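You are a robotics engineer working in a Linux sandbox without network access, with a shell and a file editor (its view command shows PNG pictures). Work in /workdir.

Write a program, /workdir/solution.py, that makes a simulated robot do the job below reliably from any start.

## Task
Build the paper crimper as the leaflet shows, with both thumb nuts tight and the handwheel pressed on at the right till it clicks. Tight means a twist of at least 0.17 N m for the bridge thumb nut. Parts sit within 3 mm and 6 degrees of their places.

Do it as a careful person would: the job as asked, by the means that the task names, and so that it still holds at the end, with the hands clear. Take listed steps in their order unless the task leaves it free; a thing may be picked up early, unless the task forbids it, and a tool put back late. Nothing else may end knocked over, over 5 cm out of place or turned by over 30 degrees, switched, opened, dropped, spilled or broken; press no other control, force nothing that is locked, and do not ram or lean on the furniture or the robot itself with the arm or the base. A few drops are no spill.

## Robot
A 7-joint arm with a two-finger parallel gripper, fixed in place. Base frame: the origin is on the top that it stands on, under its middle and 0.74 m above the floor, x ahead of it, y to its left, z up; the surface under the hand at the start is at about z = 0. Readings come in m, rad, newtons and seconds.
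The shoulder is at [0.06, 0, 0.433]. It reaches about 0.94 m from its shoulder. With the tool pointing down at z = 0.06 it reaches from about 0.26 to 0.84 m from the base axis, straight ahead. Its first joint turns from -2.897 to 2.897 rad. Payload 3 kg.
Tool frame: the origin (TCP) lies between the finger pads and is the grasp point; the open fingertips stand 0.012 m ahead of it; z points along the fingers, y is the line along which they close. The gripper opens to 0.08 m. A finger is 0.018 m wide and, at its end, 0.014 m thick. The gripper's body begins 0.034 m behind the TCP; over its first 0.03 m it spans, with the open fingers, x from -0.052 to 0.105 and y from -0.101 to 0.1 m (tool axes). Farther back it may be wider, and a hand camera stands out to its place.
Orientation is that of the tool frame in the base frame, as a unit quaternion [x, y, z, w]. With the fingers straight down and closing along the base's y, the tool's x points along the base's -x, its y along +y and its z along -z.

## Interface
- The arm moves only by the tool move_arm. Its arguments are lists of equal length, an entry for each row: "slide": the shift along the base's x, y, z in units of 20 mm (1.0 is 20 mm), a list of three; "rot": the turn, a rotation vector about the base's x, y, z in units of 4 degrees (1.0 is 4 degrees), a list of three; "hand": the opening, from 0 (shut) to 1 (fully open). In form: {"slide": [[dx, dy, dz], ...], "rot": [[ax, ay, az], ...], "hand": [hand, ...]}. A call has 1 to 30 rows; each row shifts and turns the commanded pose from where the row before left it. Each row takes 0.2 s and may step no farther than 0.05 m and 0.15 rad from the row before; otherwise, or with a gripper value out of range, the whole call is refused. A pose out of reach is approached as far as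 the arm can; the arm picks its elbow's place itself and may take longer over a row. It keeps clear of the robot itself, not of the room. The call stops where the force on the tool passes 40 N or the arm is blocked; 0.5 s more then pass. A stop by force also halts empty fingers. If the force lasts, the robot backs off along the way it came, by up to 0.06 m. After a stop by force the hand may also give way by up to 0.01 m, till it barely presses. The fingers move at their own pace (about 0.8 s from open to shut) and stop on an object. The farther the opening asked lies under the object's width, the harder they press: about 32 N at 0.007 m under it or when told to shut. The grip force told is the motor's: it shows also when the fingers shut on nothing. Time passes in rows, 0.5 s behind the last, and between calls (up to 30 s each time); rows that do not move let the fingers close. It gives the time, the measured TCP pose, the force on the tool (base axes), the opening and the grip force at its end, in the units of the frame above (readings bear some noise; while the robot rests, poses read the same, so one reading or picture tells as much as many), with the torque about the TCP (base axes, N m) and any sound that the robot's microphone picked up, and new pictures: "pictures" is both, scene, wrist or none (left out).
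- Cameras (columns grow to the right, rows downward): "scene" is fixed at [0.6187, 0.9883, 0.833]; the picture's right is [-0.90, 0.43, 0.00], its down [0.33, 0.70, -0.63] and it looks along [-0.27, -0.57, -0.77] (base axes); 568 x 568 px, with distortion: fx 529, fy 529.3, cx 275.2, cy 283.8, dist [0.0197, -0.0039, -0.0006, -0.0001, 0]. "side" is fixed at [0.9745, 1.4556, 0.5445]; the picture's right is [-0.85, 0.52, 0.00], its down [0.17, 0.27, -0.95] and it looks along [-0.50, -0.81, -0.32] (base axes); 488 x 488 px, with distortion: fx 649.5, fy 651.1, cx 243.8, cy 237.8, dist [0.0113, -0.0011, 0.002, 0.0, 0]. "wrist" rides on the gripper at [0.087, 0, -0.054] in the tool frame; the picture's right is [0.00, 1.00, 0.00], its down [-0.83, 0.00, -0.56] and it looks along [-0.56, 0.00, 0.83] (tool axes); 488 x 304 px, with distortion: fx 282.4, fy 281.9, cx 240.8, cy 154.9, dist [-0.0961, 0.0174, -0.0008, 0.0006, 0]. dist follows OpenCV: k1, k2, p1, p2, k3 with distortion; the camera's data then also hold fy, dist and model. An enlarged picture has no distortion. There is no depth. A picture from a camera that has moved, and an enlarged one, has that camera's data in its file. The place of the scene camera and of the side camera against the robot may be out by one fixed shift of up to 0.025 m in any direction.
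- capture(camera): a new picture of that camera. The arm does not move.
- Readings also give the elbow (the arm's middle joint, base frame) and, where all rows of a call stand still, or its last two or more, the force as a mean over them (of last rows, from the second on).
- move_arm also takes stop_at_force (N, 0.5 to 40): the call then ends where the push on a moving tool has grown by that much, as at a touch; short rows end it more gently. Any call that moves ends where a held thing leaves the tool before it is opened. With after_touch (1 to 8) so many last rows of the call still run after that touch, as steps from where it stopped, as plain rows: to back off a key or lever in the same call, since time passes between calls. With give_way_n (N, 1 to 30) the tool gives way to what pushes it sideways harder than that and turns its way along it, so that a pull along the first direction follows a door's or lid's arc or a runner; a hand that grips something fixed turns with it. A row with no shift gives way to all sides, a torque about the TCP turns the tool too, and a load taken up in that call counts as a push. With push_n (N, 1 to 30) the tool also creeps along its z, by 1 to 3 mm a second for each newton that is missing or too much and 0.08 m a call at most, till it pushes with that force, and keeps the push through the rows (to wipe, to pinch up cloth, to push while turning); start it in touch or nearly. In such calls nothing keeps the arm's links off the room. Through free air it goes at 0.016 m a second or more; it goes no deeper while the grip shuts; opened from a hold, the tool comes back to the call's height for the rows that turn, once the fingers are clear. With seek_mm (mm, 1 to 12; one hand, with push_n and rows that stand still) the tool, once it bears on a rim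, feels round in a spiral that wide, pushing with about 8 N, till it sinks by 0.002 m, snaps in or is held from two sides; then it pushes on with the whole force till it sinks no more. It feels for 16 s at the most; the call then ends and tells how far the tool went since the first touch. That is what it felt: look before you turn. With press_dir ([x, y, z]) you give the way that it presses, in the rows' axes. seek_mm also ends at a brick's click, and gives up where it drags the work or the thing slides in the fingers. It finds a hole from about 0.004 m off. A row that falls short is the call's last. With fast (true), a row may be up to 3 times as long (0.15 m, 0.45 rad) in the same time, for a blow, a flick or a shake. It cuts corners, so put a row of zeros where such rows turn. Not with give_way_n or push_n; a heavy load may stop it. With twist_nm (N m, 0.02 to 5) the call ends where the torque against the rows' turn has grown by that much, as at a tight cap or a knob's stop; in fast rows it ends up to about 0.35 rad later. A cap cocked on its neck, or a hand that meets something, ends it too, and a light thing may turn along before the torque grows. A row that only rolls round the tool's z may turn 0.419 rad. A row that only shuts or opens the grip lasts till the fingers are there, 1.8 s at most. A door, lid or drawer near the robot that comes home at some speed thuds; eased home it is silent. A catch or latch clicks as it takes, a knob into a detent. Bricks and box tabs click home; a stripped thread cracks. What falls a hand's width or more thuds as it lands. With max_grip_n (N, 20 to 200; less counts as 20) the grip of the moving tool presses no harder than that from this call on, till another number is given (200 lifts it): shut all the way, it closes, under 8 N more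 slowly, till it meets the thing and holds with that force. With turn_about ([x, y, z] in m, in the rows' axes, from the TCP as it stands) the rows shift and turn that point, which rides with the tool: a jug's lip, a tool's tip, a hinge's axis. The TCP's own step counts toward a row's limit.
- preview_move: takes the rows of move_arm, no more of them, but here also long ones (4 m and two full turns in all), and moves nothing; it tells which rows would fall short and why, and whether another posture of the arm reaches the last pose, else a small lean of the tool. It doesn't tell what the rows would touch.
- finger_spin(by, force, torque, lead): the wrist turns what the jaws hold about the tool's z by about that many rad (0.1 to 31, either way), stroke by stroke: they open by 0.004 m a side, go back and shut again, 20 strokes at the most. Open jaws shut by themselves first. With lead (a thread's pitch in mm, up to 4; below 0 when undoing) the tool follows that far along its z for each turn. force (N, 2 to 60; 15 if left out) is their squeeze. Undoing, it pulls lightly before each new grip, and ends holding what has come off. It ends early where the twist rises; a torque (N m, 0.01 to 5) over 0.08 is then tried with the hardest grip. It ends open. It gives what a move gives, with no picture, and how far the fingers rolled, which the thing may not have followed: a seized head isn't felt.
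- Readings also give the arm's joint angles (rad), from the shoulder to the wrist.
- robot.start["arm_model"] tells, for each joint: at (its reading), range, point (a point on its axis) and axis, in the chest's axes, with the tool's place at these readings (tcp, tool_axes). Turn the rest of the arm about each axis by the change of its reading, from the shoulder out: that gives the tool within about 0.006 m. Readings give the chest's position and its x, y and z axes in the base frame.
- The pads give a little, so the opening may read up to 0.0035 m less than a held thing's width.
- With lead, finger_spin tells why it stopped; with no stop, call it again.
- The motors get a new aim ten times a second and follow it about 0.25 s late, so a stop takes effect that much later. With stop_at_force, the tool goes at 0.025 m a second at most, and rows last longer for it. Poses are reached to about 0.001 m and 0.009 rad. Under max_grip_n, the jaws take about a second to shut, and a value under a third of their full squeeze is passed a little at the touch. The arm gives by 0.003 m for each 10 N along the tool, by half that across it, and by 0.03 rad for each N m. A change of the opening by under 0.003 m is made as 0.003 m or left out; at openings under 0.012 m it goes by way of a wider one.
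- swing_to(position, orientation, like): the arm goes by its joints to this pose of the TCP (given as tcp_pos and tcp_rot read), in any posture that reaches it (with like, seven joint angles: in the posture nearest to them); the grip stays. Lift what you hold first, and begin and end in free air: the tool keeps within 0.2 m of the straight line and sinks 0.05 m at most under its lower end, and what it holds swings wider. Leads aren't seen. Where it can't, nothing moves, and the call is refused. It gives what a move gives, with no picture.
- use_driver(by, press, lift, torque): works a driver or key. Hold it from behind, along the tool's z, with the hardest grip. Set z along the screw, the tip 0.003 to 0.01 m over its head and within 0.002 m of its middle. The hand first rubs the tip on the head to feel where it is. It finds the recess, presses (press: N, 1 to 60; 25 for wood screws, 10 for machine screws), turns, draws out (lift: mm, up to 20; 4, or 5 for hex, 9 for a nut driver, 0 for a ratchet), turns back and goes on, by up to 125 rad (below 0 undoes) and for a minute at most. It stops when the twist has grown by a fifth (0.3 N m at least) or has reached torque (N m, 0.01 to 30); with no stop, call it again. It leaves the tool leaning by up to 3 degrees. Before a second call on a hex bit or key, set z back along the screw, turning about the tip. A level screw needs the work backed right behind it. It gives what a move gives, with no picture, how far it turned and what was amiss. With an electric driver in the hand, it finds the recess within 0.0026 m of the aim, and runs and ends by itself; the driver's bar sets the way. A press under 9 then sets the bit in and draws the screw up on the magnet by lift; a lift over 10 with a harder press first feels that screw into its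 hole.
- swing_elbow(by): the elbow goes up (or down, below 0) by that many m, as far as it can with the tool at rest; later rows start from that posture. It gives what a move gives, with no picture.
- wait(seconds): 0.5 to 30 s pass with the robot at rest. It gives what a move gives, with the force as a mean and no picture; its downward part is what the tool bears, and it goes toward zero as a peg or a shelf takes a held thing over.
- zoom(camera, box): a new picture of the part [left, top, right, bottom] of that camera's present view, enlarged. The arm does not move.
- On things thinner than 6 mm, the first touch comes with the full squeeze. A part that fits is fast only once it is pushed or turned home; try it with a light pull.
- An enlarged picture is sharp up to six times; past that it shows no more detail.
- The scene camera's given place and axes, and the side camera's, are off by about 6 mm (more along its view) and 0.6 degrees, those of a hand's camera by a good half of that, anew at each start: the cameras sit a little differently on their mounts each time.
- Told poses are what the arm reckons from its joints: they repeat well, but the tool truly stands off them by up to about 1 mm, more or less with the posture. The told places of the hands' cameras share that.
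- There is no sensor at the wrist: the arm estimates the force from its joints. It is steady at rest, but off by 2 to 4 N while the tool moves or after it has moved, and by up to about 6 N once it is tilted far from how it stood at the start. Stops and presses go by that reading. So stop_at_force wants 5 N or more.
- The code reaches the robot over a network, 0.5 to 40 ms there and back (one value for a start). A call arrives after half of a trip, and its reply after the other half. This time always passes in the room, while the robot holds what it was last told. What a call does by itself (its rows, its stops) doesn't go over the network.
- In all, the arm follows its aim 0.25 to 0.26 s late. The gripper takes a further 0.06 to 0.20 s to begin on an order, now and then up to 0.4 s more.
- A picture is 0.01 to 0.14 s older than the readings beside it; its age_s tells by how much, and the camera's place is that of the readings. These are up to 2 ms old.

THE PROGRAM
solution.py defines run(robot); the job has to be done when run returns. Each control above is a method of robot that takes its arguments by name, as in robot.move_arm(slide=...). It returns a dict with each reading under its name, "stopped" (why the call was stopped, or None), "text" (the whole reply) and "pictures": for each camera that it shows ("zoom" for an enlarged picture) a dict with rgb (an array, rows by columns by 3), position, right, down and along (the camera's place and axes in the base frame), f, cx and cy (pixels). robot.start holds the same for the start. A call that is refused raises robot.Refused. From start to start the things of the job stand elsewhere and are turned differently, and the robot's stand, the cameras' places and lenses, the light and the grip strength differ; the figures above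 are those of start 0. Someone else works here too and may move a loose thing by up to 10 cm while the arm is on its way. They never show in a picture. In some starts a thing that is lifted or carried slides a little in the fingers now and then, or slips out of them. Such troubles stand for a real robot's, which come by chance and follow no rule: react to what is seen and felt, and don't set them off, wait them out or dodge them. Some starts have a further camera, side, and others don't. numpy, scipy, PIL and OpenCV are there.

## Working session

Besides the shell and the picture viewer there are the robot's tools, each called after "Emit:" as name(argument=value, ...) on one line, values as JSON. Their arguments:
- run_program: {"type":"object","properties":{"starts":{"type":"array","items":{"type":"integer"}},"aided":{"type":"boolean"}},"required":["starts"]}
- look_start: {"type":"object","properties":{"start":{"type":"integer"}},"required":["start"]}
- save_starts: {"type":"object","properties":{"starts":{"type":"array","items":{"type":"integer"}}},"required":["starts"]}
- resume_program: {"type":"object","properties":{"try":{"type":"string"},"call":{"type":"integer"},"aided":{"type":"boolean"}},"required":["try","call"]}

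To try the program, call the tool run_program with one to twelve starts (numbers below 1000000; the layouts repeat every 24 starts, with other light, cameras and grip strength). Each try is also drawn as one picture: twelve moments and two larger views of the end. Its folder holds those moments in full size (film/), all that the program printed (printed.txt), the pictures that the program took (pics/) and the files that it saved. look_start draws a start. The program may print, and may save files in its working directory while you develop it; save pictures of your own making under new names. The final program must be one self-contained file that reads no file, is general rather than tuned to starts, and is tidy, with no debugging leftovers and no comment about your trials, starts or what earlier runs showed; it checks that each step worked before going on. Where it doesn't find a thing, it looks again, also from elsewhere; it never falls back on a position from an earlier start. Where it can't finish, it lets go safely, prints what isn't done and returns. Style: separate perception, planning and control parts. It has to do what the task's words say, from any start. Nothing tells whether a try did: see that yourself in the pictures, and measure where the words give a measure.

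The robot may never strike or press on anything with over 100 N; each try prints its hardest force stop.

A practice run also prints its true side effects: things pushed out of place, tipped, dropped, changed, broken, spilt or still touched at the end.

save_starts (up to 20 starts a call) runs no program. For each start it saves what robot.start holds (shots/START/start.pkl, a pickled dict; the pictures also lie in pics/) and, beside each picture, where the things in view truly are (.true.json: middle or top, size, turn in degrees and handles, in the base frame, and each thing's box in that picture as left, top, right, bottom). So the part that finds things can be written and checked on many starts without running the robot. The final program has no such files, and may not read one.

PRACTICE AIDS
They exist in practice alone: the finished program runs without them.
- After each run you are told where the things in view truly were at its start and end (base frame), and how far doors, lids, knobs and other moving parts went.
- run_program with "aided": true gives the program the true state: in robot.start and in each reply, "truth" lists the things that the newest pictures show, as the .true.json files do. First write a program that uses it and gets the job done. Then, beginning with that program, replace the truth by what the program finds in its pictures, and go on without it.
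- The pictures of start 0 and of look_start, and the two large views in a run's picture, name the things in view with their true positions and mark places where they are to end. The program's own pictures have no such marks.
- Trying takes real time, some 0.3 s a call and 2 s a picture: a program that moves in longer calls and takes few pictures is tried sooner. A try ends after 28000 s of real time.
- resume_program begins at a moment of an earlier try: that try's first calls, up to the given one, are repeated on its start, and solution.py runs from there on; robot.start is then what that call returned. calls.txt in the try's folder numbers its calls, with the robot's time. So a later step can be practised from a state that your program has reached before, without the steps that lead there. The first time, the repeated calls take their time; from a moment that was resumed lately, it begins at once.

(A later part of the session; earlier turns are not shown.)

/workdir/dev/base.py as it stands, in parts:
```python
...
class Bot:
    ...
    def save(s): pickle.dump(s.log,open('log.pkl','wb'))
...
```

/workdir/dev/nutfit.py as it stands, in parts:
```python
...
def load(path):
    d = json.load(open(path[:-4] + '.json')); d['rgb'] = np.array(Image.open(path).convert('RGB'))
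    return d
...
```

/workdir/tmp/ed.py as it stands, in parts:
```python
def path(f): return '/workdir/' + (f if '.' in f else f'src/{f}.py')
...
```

Emit:
run_program(starts=[70,71,72,75,76,78])

```text
start 70: the program ran to its end; ended at 1013 s after 391 calls; force stops 0; side effects: none; picture: runs/099_start70/film.png
truly, at the start (base frame, m): paper crimper frame middle [0.263, 0.473, 0.064], turned 90.0 degrees; silver drive roller middle [0.165, 0.701, 0.024], turned -10.0 degrees; gold top roller middle [0.165, 0.253, 0.024], turned 0.0 degrees; white bearing block middle [0.192, 0.349, 0.02], turned -78.0 degrees; black pressure block middle [0.327, 0.175, 0.014], turned -1.0 degrees; white bearing block middle [0.383, 0.521, 0.02], turned 67.0 degrees; black pressure block middle [0.211, 0.727, 0.014], turned -92.0 degrees; silver bridge middle [0.355, 0.273, 0.017], turned 90.0 degrees; black feed plate middle [0.325, 0.618, 0.019], turned -137.0 degrees; bridge thumb nut middle [0.28, 0.262, 0.012], turned 135.0 degrees; bridge thumb nut middle [0.301, 0.73, 0.012], turned 81.0 degrees; black handwheel middle [0.355, 0.749, 0.034], turned -90.0 degrees; blue project board middle [0.275, 0.473, 0.011], turned 90.0 degrees
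truly, at the end (base frame, m): paper crimper frame middle [0.262, 0.473, 0.064], turned 90.0 degrees; silver drive roller middle [0.245, 0.48, 0.056], turned 180.0 degrees; gold top roller middle [0.245, 0.473, 0.084], turned 0.0 degrees; white bearing block middle [0.245, 0.422, 0.076], turned -90.0 degrees; black pressure block middle [0.245, 0.422, 0.098], turned 90.0 degrees; white bearing block middle [0.246, 0.524, 0.076], turned 90.0 degrees; black pressure block middle [0.245, 0.524, 0.098], turned -90.0 degrees; silver bridge middle [0.245, 0.473, 0.11], turned 89.0 degrees; black feed plate middle [0.295, 0.473, 0.063], turned 90.0 degrees; bridge thumb nut middle [0.226, 0.524, 0.119], turned 121.0 degrees; bridge thumb nut middle [0.264, 0.422, 0.119], turned -89.0 degrees; black handwheel middle [0.246, 0.55, 0.056], turned -1.0 degrees; paper crimper leaflet middle [-0.058, 0.437, 0.133], turned 100.0 degrees
The paper crimper is built.

start 71: the program ran to its end; ended at 1206 s after 483 calls; force stops 0; side effects: none; picture: runs/099_start71/film.png
truly, at the start (base frame, m): paper crimper frame middle [0.485, -0.315, 0.064], turned -33.0 degrees; silver drive roller middle [0.699, -0.152, 0.024], turned -97.0 degrees; gold top roller middle [0.251, -0.157, 0.024], turned -90.0 degrees; white bearing block middle [0.145, -0.22, 0.02], turned 51.0 degrees; black pressure block middle [0.35, -0.24, 0.014], turned 152.0 degrees; white bearing block middle [0.546, -0.118, 0.02], turned -47.0 degrees; black pressure block middle [0.473, -0.119, 0.014], turned 18.0 degrees; silver bridge middle [0.274, -0.347, 0.017], turned 1.0 degrees; black feed plate middle [0.661, -0.39, 0.019], turned -76.0 degrees; bridge thumb nut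 middle [0.212, -0.21, 0.012], turned -61.0 degrees; bridge thumb nut middle [0.801, -0.166, 0.012], turned -106.0 degrees; black handwheel middle [0.75, -0.341, 0.034], turned -178.0 degrees; blue project board middle [0.473, -0.265, 0.011], turned 1.0 degrees; paper crimper leaflet middle [0.546, 0.052, 0.133], turned 8.0 degrees
truly, at the end (base frame, m): paper crimper frame middle [0.485, -0.315, 0.064], turned -33.0 degrees; silver drive roller middle [0.5, -0.305, 0.056], turned -123.0 degrees; gold top roller middle [0.494, -0.301, 0.084], turned 57.0 degrees; white bearing block middle [0.537, -0.329, 0.076], turned -33.0 degrees; black pressure block middle [0.537, -0.328, 0.098], turned 148.0 degrees; white bearing block middle [0.451, -0.273, 0.076], turned -33.0 degrees; black pressure block middle [0.452, -0.273, 0.098], turned -32.0 degrees; silver bridge middle [0.494, -0.301, 0.11], turned -33.0 degrees; black feed plate middle [0.467, -0.343, 0.063], turned -33.0 degrees; bridge thumb nut middle [0.441, -0.289, 0.119], turned -90.0 degrees; bridge thumb nut middle [0.547, -0.312, 0.119], turned -96.0 degrees; black handwheel middle [0.559, -0.343, 0.056], turned 57.0 degrees
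Setback: the silver drive roller has left the jaws.
Setback: the gold top roller needs another grip.
Setback: the jaws didn't get round the thumb nut.
The paper crimper is built.

start 72: the program ran to its end; ended at 1156 s after 454 calls; force stops 0; side effects: none; picture: runs/099_start72/film.png
truly, at the start (base frame, m): paper crimper frame middle [0.342, 0.498, 0.064], turned 9.0 degrees; silver drive roller middle [0.216, 0.723, 0.024], turned -5.0 degrees; gold top roller middle [0.231, 0.275, 0.024], turned 2.0 degrees; white bearing block middle [0.465, 0.4, 0.02], turned 78.0 degrees; black pressure block middle [0.17, 0.42, 0.013], turned -132.0 degrees; white bearing block middle [0.264, 0.701, 0.02], turned 0.0 degrees; black pressure block middle [0.148, 0.484, 0.008], turned -177.0 degrees; silver bridge middle [0.42, 0.302, 0.017], turned 92.0 degrees; black feed plate middle [0.432, 0.698, 0.019], turned 59.0 degrees; bridge thumb nut middle [0.36, 0.177, 0.012], turned -131.0 degrees; bridge thumb nut middle [0.277, 0.75, 0.012], turned -144.0 degrees; black handwheel middle [0.404, 0.777, 0.034], turned -88.0 degrees
truly, at the end (base frame, m): paper crimper frame middle [0.341, 0.497, 0.064], turned 9.0 degrees; silver drive roller middle [0.346, 0.516, 0.056], turned 99.0 degrees; gold top roller middle [0.339, 0.514, 0.084], turned 99.0 degrees; white bearing block middle [0.288, 0.507, 0.076], turned -171.0 degrees; black pressure block middle [0.388, 0.523, 0.098], turned -171.0 degrees; white bearing block middle [0.389, 0.523, 0.076], turned 9.0 degrees; black pressure block middle [0.288, 0.506, 0.098], turned -171.0 degrees; silver bridge middle [0.338, 0.515, 0.11], turned -171.0 degrees; black feed plate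 middle [0.347, 0.465, 0.063], turned -171.0 degrees; bridge thumb nut middle [0.291, 0.488, 0.119], turned 132.0 degrees; bridge thumb nut middle [0.386, 0.541, 0.119], turned 54.0 degrees; black handwheel middle [0.415, 0.527, 0.056], turned 99.0 degrees; paper crimper leaflet middle [-0.01, 0.528, 0.133], turned 93.0 degrees; blue project board middle [0.333, 0.499, 0.011], turned 92.0 degrees
Setback: the feed plate isn't where it was.
The paper crimper is built.

start 75: the program ran to its end; ended at 1015 s after 417 calls; force stops 0; side effects: none; picture: runs/099_start75/film.png
truly, at the start (base frame, m): paper crimper frame middle [0.51, -0.185, 0.064], turned -93.0 degrees; silver drive roller middle [0.701, -0.161, 0.024], turned -111.0 degrees; gold top roller middle [0.254, -0.169, 0.024], turned -94.0 degrees; white bearing block middle [0.155, -0.274, 0.02], turned -95.0 degrees; black pressure block middle [0.345, -0.431, 0.014], turned 16.0 degrees; white bearing block middle [0.714, -0.247, 0.02], turned 3.0 degrees; black pressure block middle [0.748, -0.407, 0.014], turned 78.0 degrees; silver bridge middle [0.277, -0.358, 0.017], turned 1.0 degrees; black feed plate middle [0.575, -0.363, 0.019], turned -168.0 degrees; bridge thumb nut middle [0.155, -0.317, 0.012], turned 22.0 degrees; bridge thumb nut middle [0.789, -0.276, 0.012], turned 170.0 degrees; black handwheel middle [0.753, -0.35, 0.034], turned 178.0 degrees; blue project board middle [0.475, -0.275, 0.011], turned 1.0 degrees; paper crimper leaflet middle [0.441, 0.042, 0.133], turned 8.0 degrees
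truly, at the end (base frame, m): paper crimper frame middle [0.51, -0.185, 0.064], turned -93.0 degrees; silver drive roller middle [0.528, -0.194, 0.056], turned -3.0 degrees; gold top roller middle [0.527, -0.187, 0.084], turned -3.0 degrees; white bearing block middle [0.53, -0.135, 0.076], turned -93.0 degrees; black pressure block middle [0.53, -0.135, 0.098], turned 87.0 degrees; white bearing block middle [0.525, -0.238, 0.076], turned -93.0 degrees; black pressure block middle [0.525, -0.237, 0.098], turned -93.0 degrees; silver bridge middle [0.528, -0.187, 0.11], turned 87.0 degrees; black feed plate middle [0.478, -0.184, 0.063], turned 87.0 degrees; bridge thumb nut middle [0.511, -0.134, 0.119], turned 157.0 degrees; bridge thumb nut middle [0.544, -0.238, 0.119], turned 132.0 degrees; black handwheel middle [0.524, -0.264, 0.056], turned 177.0 degrees
The paper crimper is built.

start 76: the program ran to its end; ended at 4377 s after 1602 calls; force stops 0; side effects: crimp bridge on the floor; picture: runs/099_start76/film.png
truly, at the start (base frame, m): paper crimper frame middle [0.326, 0.471, 0.064], turned 88.0 degrees; silver drive roller middle [0.235, 0.702, 0.024], turned -9.0 degrees; gold top roller middle [0.222, 0.254, 0.024], turned -1.0 degrees; white bearing block middle [0.482, 0.284, 0.02], turned 37.0 degrees; black pressure block middle [0.227, 0.36, 0.014], turned -24.0 degrees; white bearing block middle [0.201, 0.48, 0.02], turned -164.0 degrees; black pressure block middle [0.396, 0.702, 0.014], turned 112.0 degrees; silver bridge middle [0.412, 0.268, 0.017], turned 88.0 degrees; black feed plate middle [0.46, 0.614, 0.019], turned -80.0 degrees; bridge thumb nut middle [0.28, 0.232, 0.012], turned 23.0 degrees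; bridge thumb nut middle [0.264, 0.802, 0.012], turned 128.0 degrees; black handwheel middle [0.427, 0.744, 0.034], turned -92.0 degrees; paper crimper leaflet middle [-0.02, 0.49, 0.133], turned 105.0 degrees; blue project board middle [0.338, 0.471, 0.011], turned 88.0 degrees
truly, at the end (base frame, m): paper crimper frame middle [0.326, 0.471, 0.064], turned 88.0 degrees; silver drive roller middle [0.308, 0.48, 0.056], turned -2.0 degrees; gold top roller middle [0.308, 0.471, 0.084], turned -2.0 degrees; white bearing block middle [0.31, 0.523, 0.076], turned 88.0 degrees; black pressure block middle [0.309, 0.523, 0.098], turned -92.0 degrees; white bearing block middle [0.306, 0.42, 0.076], turned 88.0 degrees; black pressure block middle [0.306, 0.42, 0.098], turned 88.0 degrees; silver bridge middle [0.85, 0.067, -0.736], turned -76.0 degrees; black feed plate middle [0.46, 0.614, 0.019], turned -79.0 degrees; bridge thumb nut middle [0.28, 0.232, 0.012], turned 23.0 degrees; bridge thumb nut middle [0.264, 0.802, 0.012], turned 128.0 degrees; black handwheel middle [0.427, 0.744, 0.034], turned -92.0 degrees; paper crimper leaflet middle [-0.02, 0.49, 0.133], turned 105.0 degrees
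Setback: the silver bridge has left the jaws.
Setback: the silver bridge has left the jaws.
Setback: no silver bridge is found.
Setback: the jaws didn't get round the silver bridge.
Setback: the silver bridge can't be gripped.
Setback: the silver bridge can't be gripped.
Setback: the silver bridge isn't where it was.
Setback: the silver bridge can't be gripped.
Setback: the silver bridge can't be gripped.
Setback: no silver bridge is found.
Setback: the silver bridge can't be gripped.
Setback: no silver bridge is found.
Setback: no silver bridge is found.
Setback: no silver bridge is found.
Setback: no silver bridge is found.
Not done: silver bridge, thumb nut, thumb nut, feed plate, handwheel.

start 78: the program ran to its end; ended at 1073 s after 410 calls; force stops 0; side effects: none; picture: runs/099_start78/film.png
truly, at the start (base frame, m): paper crimper frame middle [0.481, 0.141, 0.064], turned 94.0 degrees; silver drive roller middle [0.592, 0.366, 0.024], turned -55.0 degrees; gold top roller middle [0.276, 0.05, 0.024], turned -44.0 degrees; white bearing block middle [0.308, -0.097, 0.02], turned -11.0 degrees; black pressure block middle [0.266, -0.032, 0.014], turned 51.0 degrees; white bearing block middle [0.677, 0.278, 0.02], turned -45.0 degrees; black pressure block middle [0.788, 0.344, 0.014], turned -174.0 degrees; silver bridge middle [0.424, -0.071, 0.017], turned 45.0 degrees; black feed plate middle [0.686, 0.191, 0.02], turned 45.0 degrees; bridge thumb nut middle [0.251, -0.091, 0.012], turned -86.0 degrees; bridge thumb nut middle [0.636, 0.332, 0.012], turned -44.0 degrees; black handwheel middle [0.761, 0.266, 0.034], turned -136.0 degrees; paper crimper leaflet middle [0.312, 0.365, 0.133], turned 53.0 degrees; blue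 project board middle [0.509, 0.127, 0.011], turned 45.0 degrees
truly, at the end (base frame, m): paper crimper frame middle [0.48, 0.141, 0.064], turned 94.0 degrees; silver drive roller middle [0.462, 0.146, 0.056], turned -176.0 degrees; gold top roller middle [0.463, 0.14, 0.084], turned -176.0 degrees; white bearing block middle [0.466, 0.088, 0.076], turned 94.0 degrees; black pressure block middle [0.466, 0.088, 0.098], turned 94.0 degrees; white bearing block middle [0.459, 0.19, 0.076], turned -86.0 degrees; black pressure block middle [0.459, 0.19, 0.098], turned 94.0 degrees; silver bridge middle [0.462, 0.139, 0.11], turned 95.0 degrees; black feed plate middle [0.512, 0.143, 0.063], turned 94.0 degrees; bridge thumb nut middle [0.486, 0.09, 0.119], turned -53.0 degrees; bridge thumb nut middle [0.44, 0.189, 0.119], turned -80.0 degrees; black handwheel middle [0.457, 0.216, 0.056], turned -176.0 degrees; paper crimper leaflet middle [0.312, 0.365, 0.133], turned 53.0 degrees
The paper crimper is built.
```

```bash
cd /workdir; cmp solution.py bak/solution_final3.py && echo same; python - <<'E'
L=[l.split() for l in open(f'/workdir/runs/099_start76/calls.txt')]
t=[0]+[float(l[1]) for l in L]
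print(' '.join(f"{l[0]}:{l[3][0]}{t[i+1]-t[i]:.1f}" for i,l in enumerate(L) if 195<=i<300))
E
python - <<'E'
import json,glob
for f in sorted(glob.glob('/workdir/runs/099_start76/pics/*.json'), key=lambda f:int(f.split('/')[-1].split('_')[0])):
    n=int(f.split('/')[-1].split('_')[0])
    if 215<n<310:
        d=json.load(open(f)); print(f.split('/')[-1][:-5], d.get('position'), end='; ')
E
```

```text
same
196:s4.4 197:m0.9 198:p0.0 199:z0.0 200:m2.3 201:m1.6 202:m1.9 203:m0.9 204:m1.9 205:m1.5 206:m1.4 207:m1.5 208:s2.3 209:c0.0 210:z0.0 211:z0.1 212:z0.0 213:z0.0 214:z0.0 215:z0.0 216:s13.2 217:z0.0 218:s3.8 219:m0.9 220:p0.0 221:z0.0 222:m1.9 223:m1.5 224:m2.1 225:m0.9 226:m1.8 227:m1.5 228:m1.5 229:s1.1 230:m1.7 231:s2.1 232:c0.0 233:z0.1 234:z0.0 235:z0.0 236:z0.0 237:z0.0 238:z0.0 239:s13.0 240:z0.0 241:s6.3 242:m0.9 243:p0.0 244:z0.0 245:m2.1 246:m1.5 247:m1.9 248:m0.9 249:m1.8 250:m1.5 251:z0.1 252:m3.1 253:s2.1 254:s2.0 255:m1.4 256:z0.0 257:m4.5 258:m1.1 259:m1.4 260:m1.0 261:s1.8 262:s1.8 263:z0.0 264:s6.2 265:z0.0 266:s7.7 267:c0.0 268:z0.1 269:z0.0 270:z0.0 271:z0.0 272:z0.0 273:z0.0 274:s13.8 275:s2.2 276:z0.0 277:s9.7 278:z0.0 279:s7.1 280:s2.6 281:c0.0 282:s4.2 283:z0.1 284:s6.9 285:z0.0 286:s6.8 287:c0.0 288:s3.5 289:z0.0 290:s8.0 291:z0.0 292:s7.1 293:c0.0 294:s4.3 295:z0.0 296:s5.7 297:z0.0 298:s6.1 299:c0.0 300:s3.2
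219_zoom [0.2108, 0.4224, 0.196]; 223_zoom [0.3611, 0.2665, 0.2125]; 227_zoom [0.41, 0.1828, 0.1361]; 238_scene [0.7641, -0.0174, 0.7383]; 239_zoom [0.7641, -0.0174, 0.7383]; 240_zoom [0.7641, -0.0174, 0.7383]; 241_zoom [0.7641, -0.0174, 0.7383]; 242_zoom [0.7641, -0.0174, 0.7383]; 243_zoom [0.7641, -0.0174, 0.7383]; 244_zoom [0.7641, -0.0174, 0.7383]; 246_zoom [0.3767, 0.2347, 0.2132]; 250_zoom [0.4128, 0.1824, 0.1363]; 262_scene [0.7641, -0.0174, 0.7383]; 263_zoom [0.7641, -0.0174, 0.7383]; 264_zoom [0.7641, -0.0174, 0.7383]; 265_zoom [0.7641, -0.0174, 0.7383]; 266_zoom [0.7641, -0.0174, 0.7383]; 267_zoom [0.7641, -0.0174, 0.7383]; 268_zoom [0.7641, -0.0174, 0.7383]; 270_zoom [0.309, 0.2921, 0.2094]; 274_zoom [0.3458, 0.2218, 0.1189]; 282_zoom [0.3453, 0.2324, 0.0856]; 287_zoom [0.517, 0.1564, 0.1858]; 295_zoom [0.422, 0.0869, 0.2065]; 297_zoom [0.428, 0.1385, 0.2068]; 299_scene [0.7641, -0.0174, 0.7383]; 300_zoom [0.7641, -0.0174, 0.7383]; 301_zoom [0.7641, -0.0174, 0.7383]; 302_zoom [0.7641, -0.0174, 0.7383]; 303_zoom [0.7641, -0.0174, 0.7383]; 304_zoom [0.7641, -0.0174, 0.7383]; 305_zoom [0.7641, -0.0174, 0.7383]; 308_zoom [0.3759, 0.6846, 0.2339]; 
```

View /workdir/runs/099_start76/film.png

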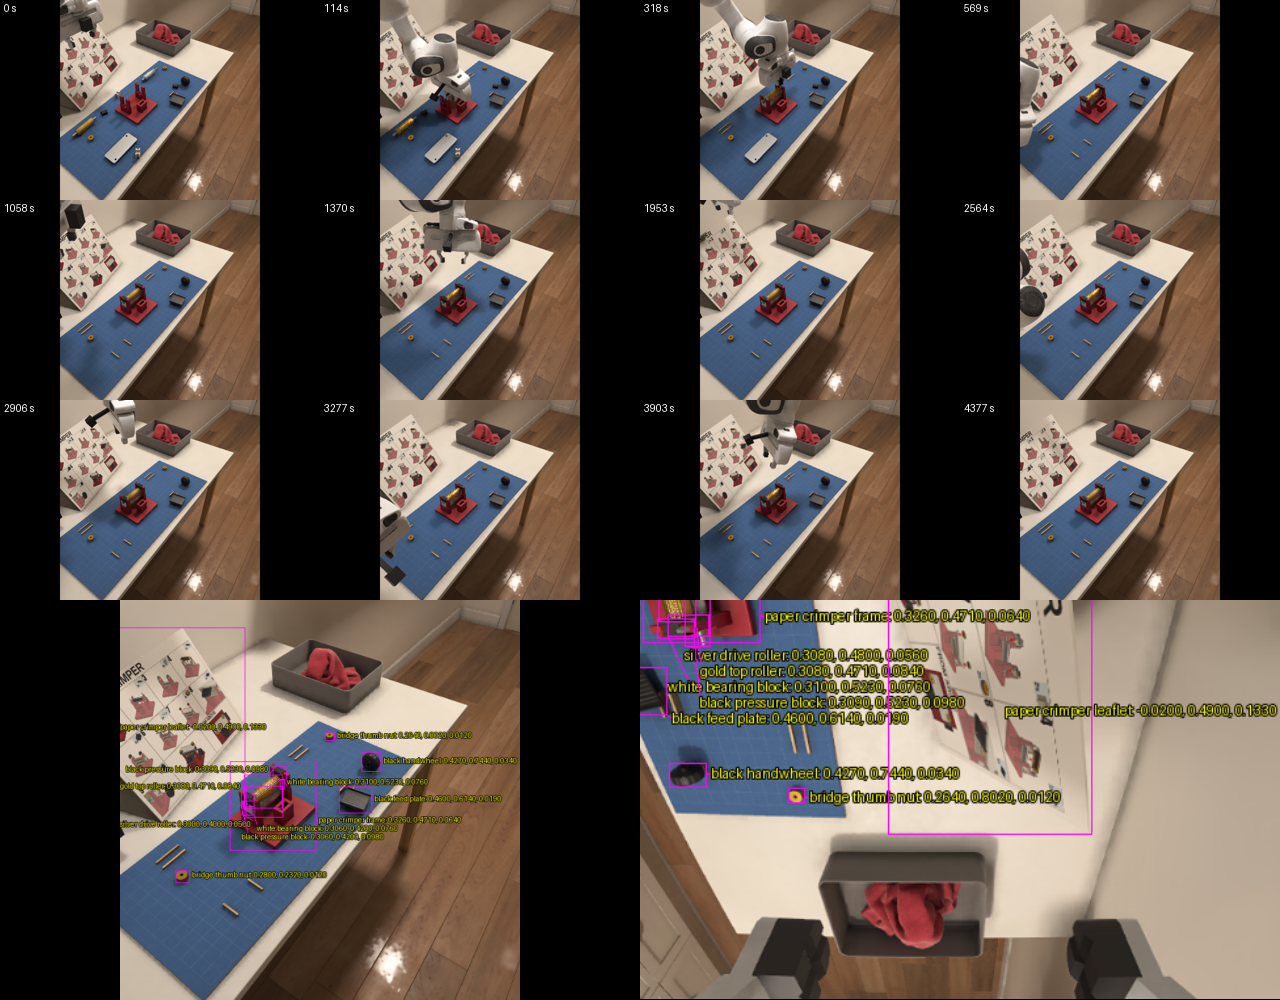

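```bash
cd /workdir && cmp solution.py bak/solution_final3.py && echo same && wc -l solution.py && python3 -m py_compile solution.py && echo compiles && grep -nE "open\(|pickle|np\.load|imread|imwrite|truth|\.save\(" solution.py | head; ls runs/099_start76 runs/099_start76/pics | head -120; cat runs/099_start76/printed.txt
```

```text
same
2852 solution.py
compiles
runs/099_start76:
calls.txt
film
film.png
pics
printed.txt
solution.py

runs/099_start76/pics:
000_scene.json
000_scene.png
000_side.json
000_side.png
000_wrist.json
000_wrist.png
001_scene.json
001_scene.png
004_wrist.json
004_wrist.png
007_zoom.json
007_zoom.png
009_zoom.json
009_zoom.png
011_zoom.json
011_zoom.png
014_zoom.json
014_zoom.png
016_zoom.json
016_zoom.png
018_zoom.json
018_zoom.png
021_scene.json
021_scene.png
022_zoom.json
022_zoom.png
023_zoom.json
023_zoom.png
024_zoom.json
024_zoom.png
025_zoom.json
025_zoom.png
026_zoom.json
026_zoom.png
029_wrist.json
029_wrist.png
032_zoom.json
032_zoom.png
037_zoom.json
037_zoom.png
049_zoom.json
049_zoom.png
050_zoom.json
050_zoom.png
053_zoom.json
053_zoom.png
054_zoom.json
054_zoom.png
060_zoom.json
060_zoom.png
065_zoom.json
065_zoom.png
070_zoom.json
070_zoom.png
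080_zoom.json
080_zoom.png
081_zoom.json
081_zoom.png
084_zoom.json
084_zoom.png
085_zoom.json
085_zoom.png
092_zoom.json
092_zoom.png
096_zoom.json
096_zoom.png
1000_wrist.json
1000_wrist.png
1002_zoom.json
1002_zoom.png
1004_zoom.json
1004_zoom.png
1006_wrist.json
1006_wrist.png
1008_zoom.json
1008_zoom.png
1011_zoom.json
1011_zoom.png
1013_wrist.json
1013_wrist.png
1015_zoom.json
1015_zoom.png
1017_zoom.json
1017_zoom.png
1019_wrist.json
1019_wrist.png
1021_zoom.json
1021_zoom.png
1024_zoom.json
1024_zoom.png
1026_wrist.json
1026_wrist.png
1028_zoom.json
1028_zoom.png
102_zoom.json
102_zoom.png
1030_zoom.json
1030_zoom.png
1032_wrist.json
1032_wrist.png
1034_zoom.json
1034_zoom.png
1036_zoom.json
1036_zoom.png
1038_wrist.json
1038_wrist.png
1040_wrist.json
1040_wrist.png
1042_wrist.json
1042_wrist.png
1044_wrist.json
Setback: the silver bridge has left the jaws.
Setback: the silver bridge has left the jaws.
Setback: no silver bridge is found.
Setback: the jaws didn't get round the silver bridge.
Setback: the silver bridge can't be gripped.
Setback: the silver bridge can't be gripped.
Setback: the silver bridge isn't where it was.
Setback: the silver bridge can't be gripped.
Setback: the silver bridge can't be gripped.
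Setback: no silver bridge is found.
Setback: the silver bridge can't be gripped.
Setback: no silver bridge is found.
Setback: no silver bridge is found.
Setback: no silver bridge is found.
Setback: no silver bridge is found.
Not done: silver bridge, thumb nut, thumb nut, feed plate, handwheel.
```

```bash
cd /workdir && sed -n 205,300p runs/099_start76/calls.txt | cut -c1-260
```

```text
205 383.0 s move_arm
206 384.4 s move_arm
207 385.9 s move_arm
208 388.2 s swing_to
209 388.2 s capture
210 388.2 s zoom
211 388.3 s zoom
212 388.3 s zoom
213 388.3 s zoom
214 388.3 s zoom
215 388.3 s zoom
216 401.5 s swing_to
217 401.5 s zoom
218 405.3 s swing_to
219 406.2 s move_arm
220 406.2 s preview_move
221 406.2 s zoom
222 408.1 s move_arm
223 409.6 s move_arm
224 411.7 s move_arm
225 412.6 s move_arm
226 414.4 s move_arm
227 415.9 s move_arm
228 417.4 s move_arm
229 418.5 s swing_to
230 420.2 s move_arm
231 422.3 s swing_to
232 422.3 s capture
233 422.4 s zoom
234 422.4 s zoom
235 422.4 s zoom
236 422.4 s zoom
237 422.4 s zoom
238 422.4 s zoom
239 435.4 s swing_to
240 435.4 s zoom
241 441.7 s swing_to
242 442.6 s move_arm
243 442.6 s preview_move
244 442.6 s zoom
245 444.7 s move_arm
246 446.2 s move_arm
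247 448.1 s move_arm
248 449.0 s move_arm
249 450.8 s move_arm
250 452.3 s move_arm
251 452.4 s zoom
252 455.5 s move_arm
253 457.6 s swing_to
254 459.6 s swing_to
255 461.0 s move_arm
256 461.0 s zoom
257 465.5 s move_arm
258 466.6 s move_arm
259 468.0 s move_arm
260 469.0 s move_arm
261 470.8 s swing_to
262 472.6 s swing_to
263 472.6 s zoom
264 478.8 s swing_to
265 478.8 s zoom
266 486.5 s swing_to
267 486.5 s capture
268 486.6 s zoom
269 486.6 s zoom
270 486.6 s zoom
271 486.6 s zoom
272 486.6 s zoom
273 486.6 s zoom
274 500.4 s swing_to
275 502.6 s swing_to
276 502.6 s zoom
277 512.3 s swing_to
278 512.3 s zoom
279 519.4 s swing_to
280 522.0 s swing_to
281 522.0 s capture
282 526.2 s swing_to
283 526.3 s zoom
284 533.2 s swing_to
285 533.2 s zoom
286 540.0 s swing_to
287 540.0 s capture
288 543.5 s swing_to
289 543.5 s zoom
290 551.5 s swing_to
291 551.5 s zoom
292 558.6 s swing_to
293 558.6 s capture
294 562.9 s swing_to
295 562.9 s zoom
296 568.6 s swing_to
297 568.6 s zoom
298 574.7 s swing_to
299 574.7 s capture
300 577.9 s swing_to
```

```bash
cd /workdir && ls runs/099_start76/pics | grep png | sort -n | awk -F_ '$1>=228 && $1<=300' | tr '\n' ' '; python3 - <<'E'
from PIL import Image, ImageDraw
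import glob,os,re
fs=[f for f in glob.glob('runs/099_start76/pics/*.png')]
sel=[]
for f in fs:
    n=int(os.path.basename(f).split('_')[0])
    if 228<=n<=292 and ('scene' in f or n in range(238,270) or 'wrist' in f): sel.append((n,f))
sel.sort()
print([os.path.basename(f) for _,f in sel])
W=380;cols=4;rows=(len(sel)+cols-1)//cols
im=Image.new('RGB',(W*cols,W*rows),'white');d=ImageDraw.Draw(im)
for i,(n,f) in enumerate(sel):
    a=Image.open(f).convert('RGB');a.thumbnail((W,W));im.paste(a,((i%cols)*W,(i//cols)*W));d.text(((i%cols)*W+3,(i//cols)*W+3),os.path.basename(f),fill='red')
im.save('/tmp/s76_sheet.png')
E
```

```text
238_scene.png 239_zoom.png 240_zoom.png 241_zoom.png 242_zoom.png 243_zoom.png 244_zoom.png 246_zoom.png 250_zoom.png 262_scene.png 263_zoom.png 264_zoom.png 265_zoom.png 266_zoom.png 267_zoom.png 268_zoom.png 270_zoom.png 274_zoom.png 282_zoom.png 287_zoom.png 295_zoom.png 297_zoom.png 299_scene.png 300_zoom.png ['238_scene.png', '239_zoom.png', '240_zoom.png', '241_zoom.png', '242_zoom.png', '243_zoom.png', '244_zoom.png', '246_zoom.png', '250_zoom.png', '262_scene.png', '263_zoom.png', '264_zoom.png', '265_zoom.png', '266_zoom.png', '267_zoom.png', '268_zoom.png']
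```

View /tmp/s76_sheet.png

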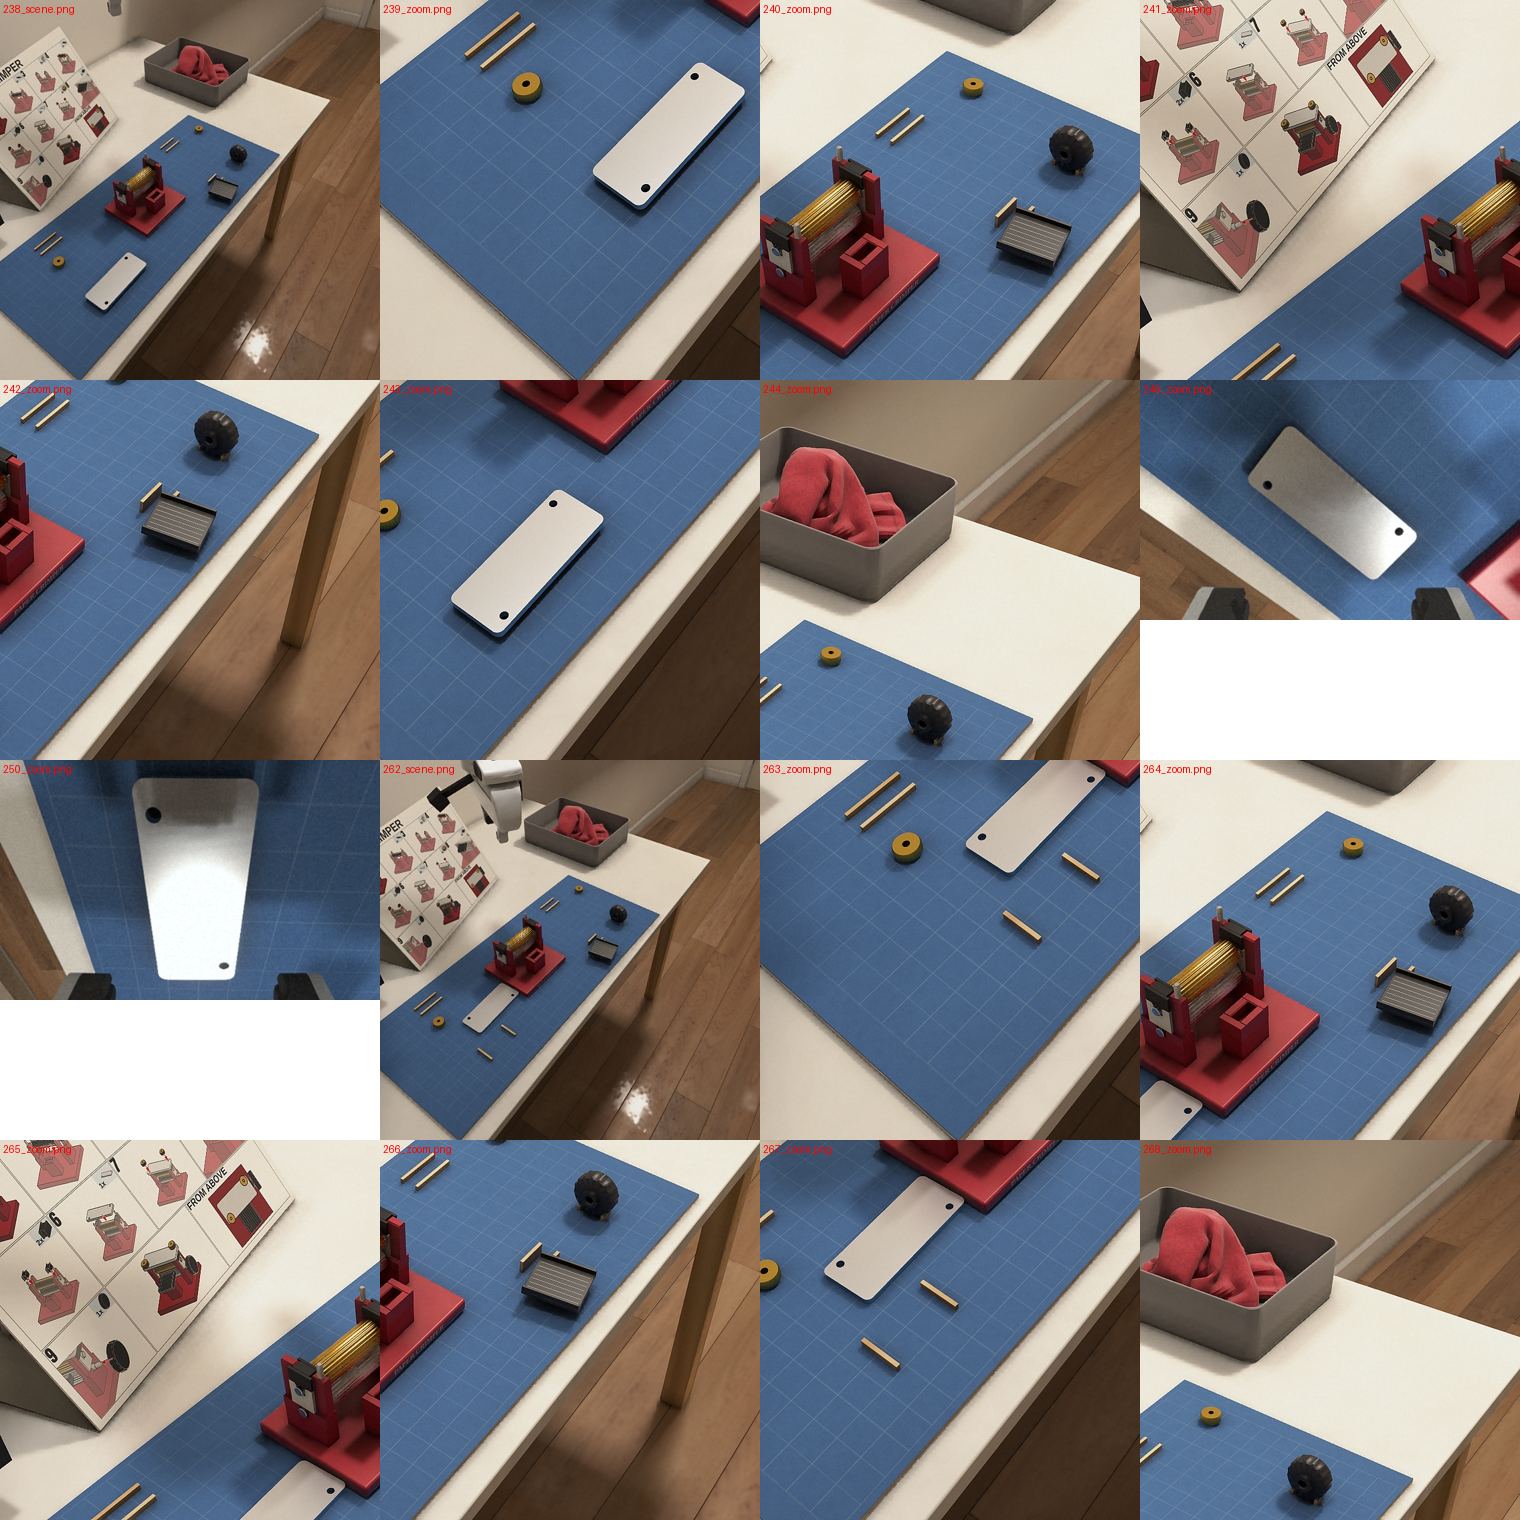

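```bash
cd /workdir && python3 - <<'E'
from PIL import Image, ImageDraw
import glob,os
fs=glob.glob('runs/099_start76/pics/*.png')
al=sorted((int(os.path.basename(f).split('_')[0]),f) for f in fs)
print([os.path.basename(f)[:-4] for n,f in al if 268<n<=420])
sel=[];skip=0;last=None
for n,f in al:
    if not 268<n<=400: continue
    if 'scene' in f: sel.append((n,f)); last=n; continue
    if last is not None and n-last<=6: continue
    sel.append((n,f))
sel=sel[:24]
W=380;cols=4;rows=(len(sel)+cols-1)//cols
im=Image.new('RGB',(W*cols,300*rows),'white');d=ImageDraw.Draw(im)
for i,(n,f) in enumerate(sel):
    a=Image.open(f).convert('RGB');a.thumbnail((W,300));im.paste(a,((i%cols)*W,(i//cols)*300));d.text(((i%cols)*W+3,(i//cols)*300+3),os.path.basename(f),fill='red')
im.save('/tmp/s76_sheet2.png')
E
```

```text
['270_zoom', '274_zoom', '282_zoom', '287_zoom', '295_zoom', '297_zoom', '299_scene', '300_zoom', '301_zoom', '302_zoom', '303_zoom', '304_zoom', '305_zoom', '308_zoom', '311_zoom', '314_wrist', '316_zoom', '318_zoom', '321_wrist', '323_zoom', '325_zoom', '327_wrist', '329_zoom', '332_zoom', '334_wrist', '336_zoom', '338_zoom', '340_wrist', '342_zoom', '345_zoom', '347_wrist', '349_zoom', '351_zoom', '353_wrist', '355_zoom', '358_zoom', '360_wrist', '362_zoom', '364_zoom', '366_wrist', '368_zoom', '371_zoom', '373_wrist', '375_wrist', '377_wrist', '379_wrist', '381_wrist', '383_wrist', '385_zoom', '388_zoom', '390_wrist', '392_zoom', '394_zoom', '396_wrist', '398_zoom', '400_zoom', '403_wrist', '405_zoom', '407_zoom', '409_wrist', '411_zoom', '413_zoom', '416_wrist', '418_zoom', '420_zoom']
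```

View /tmp/s76_sheet2.png

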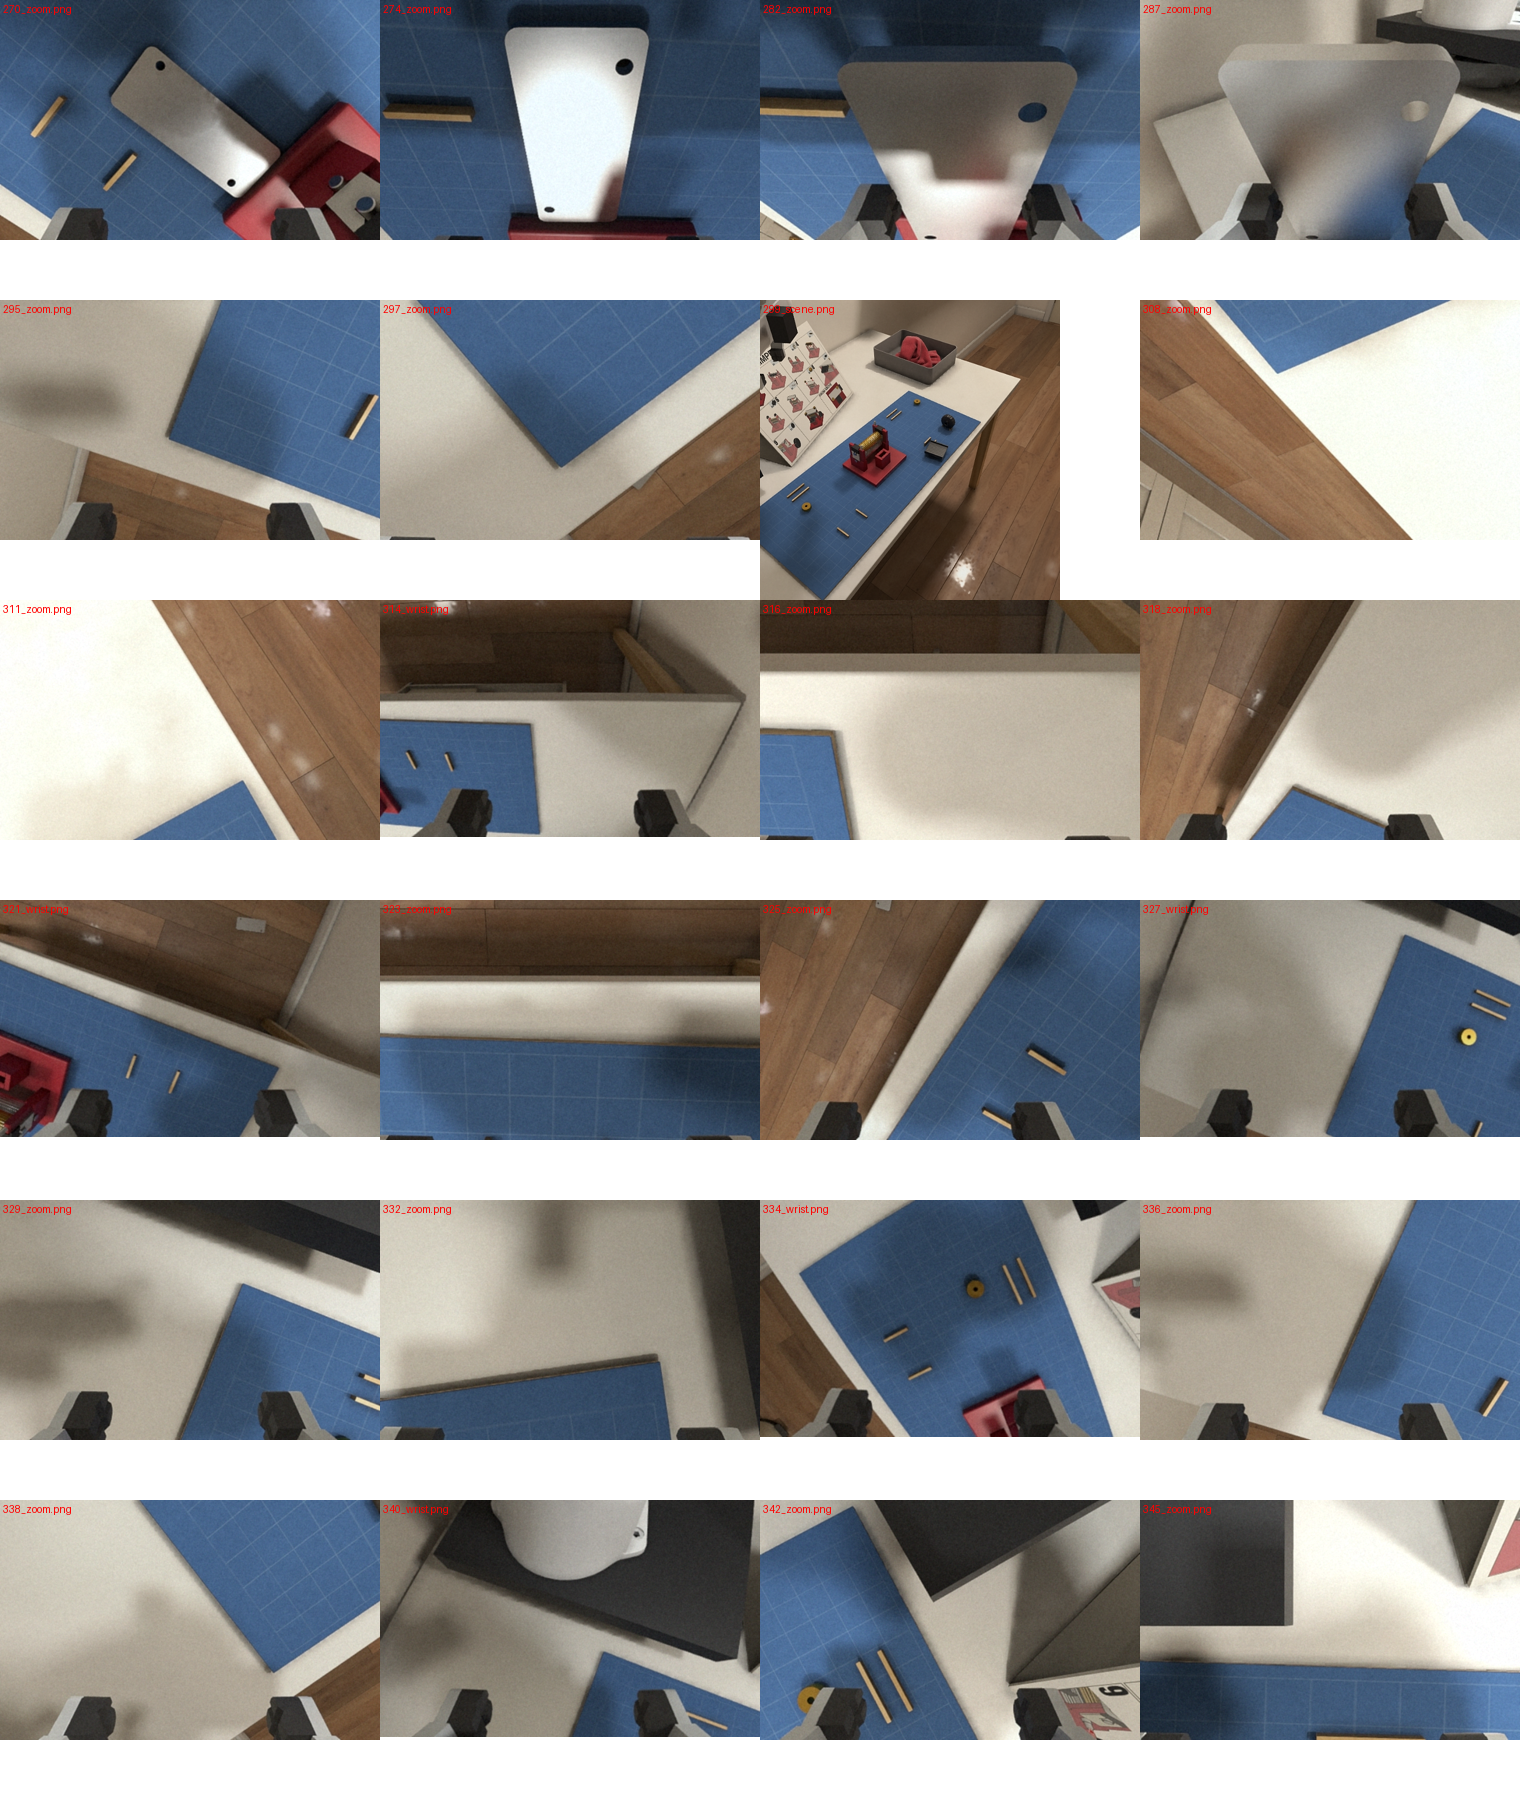

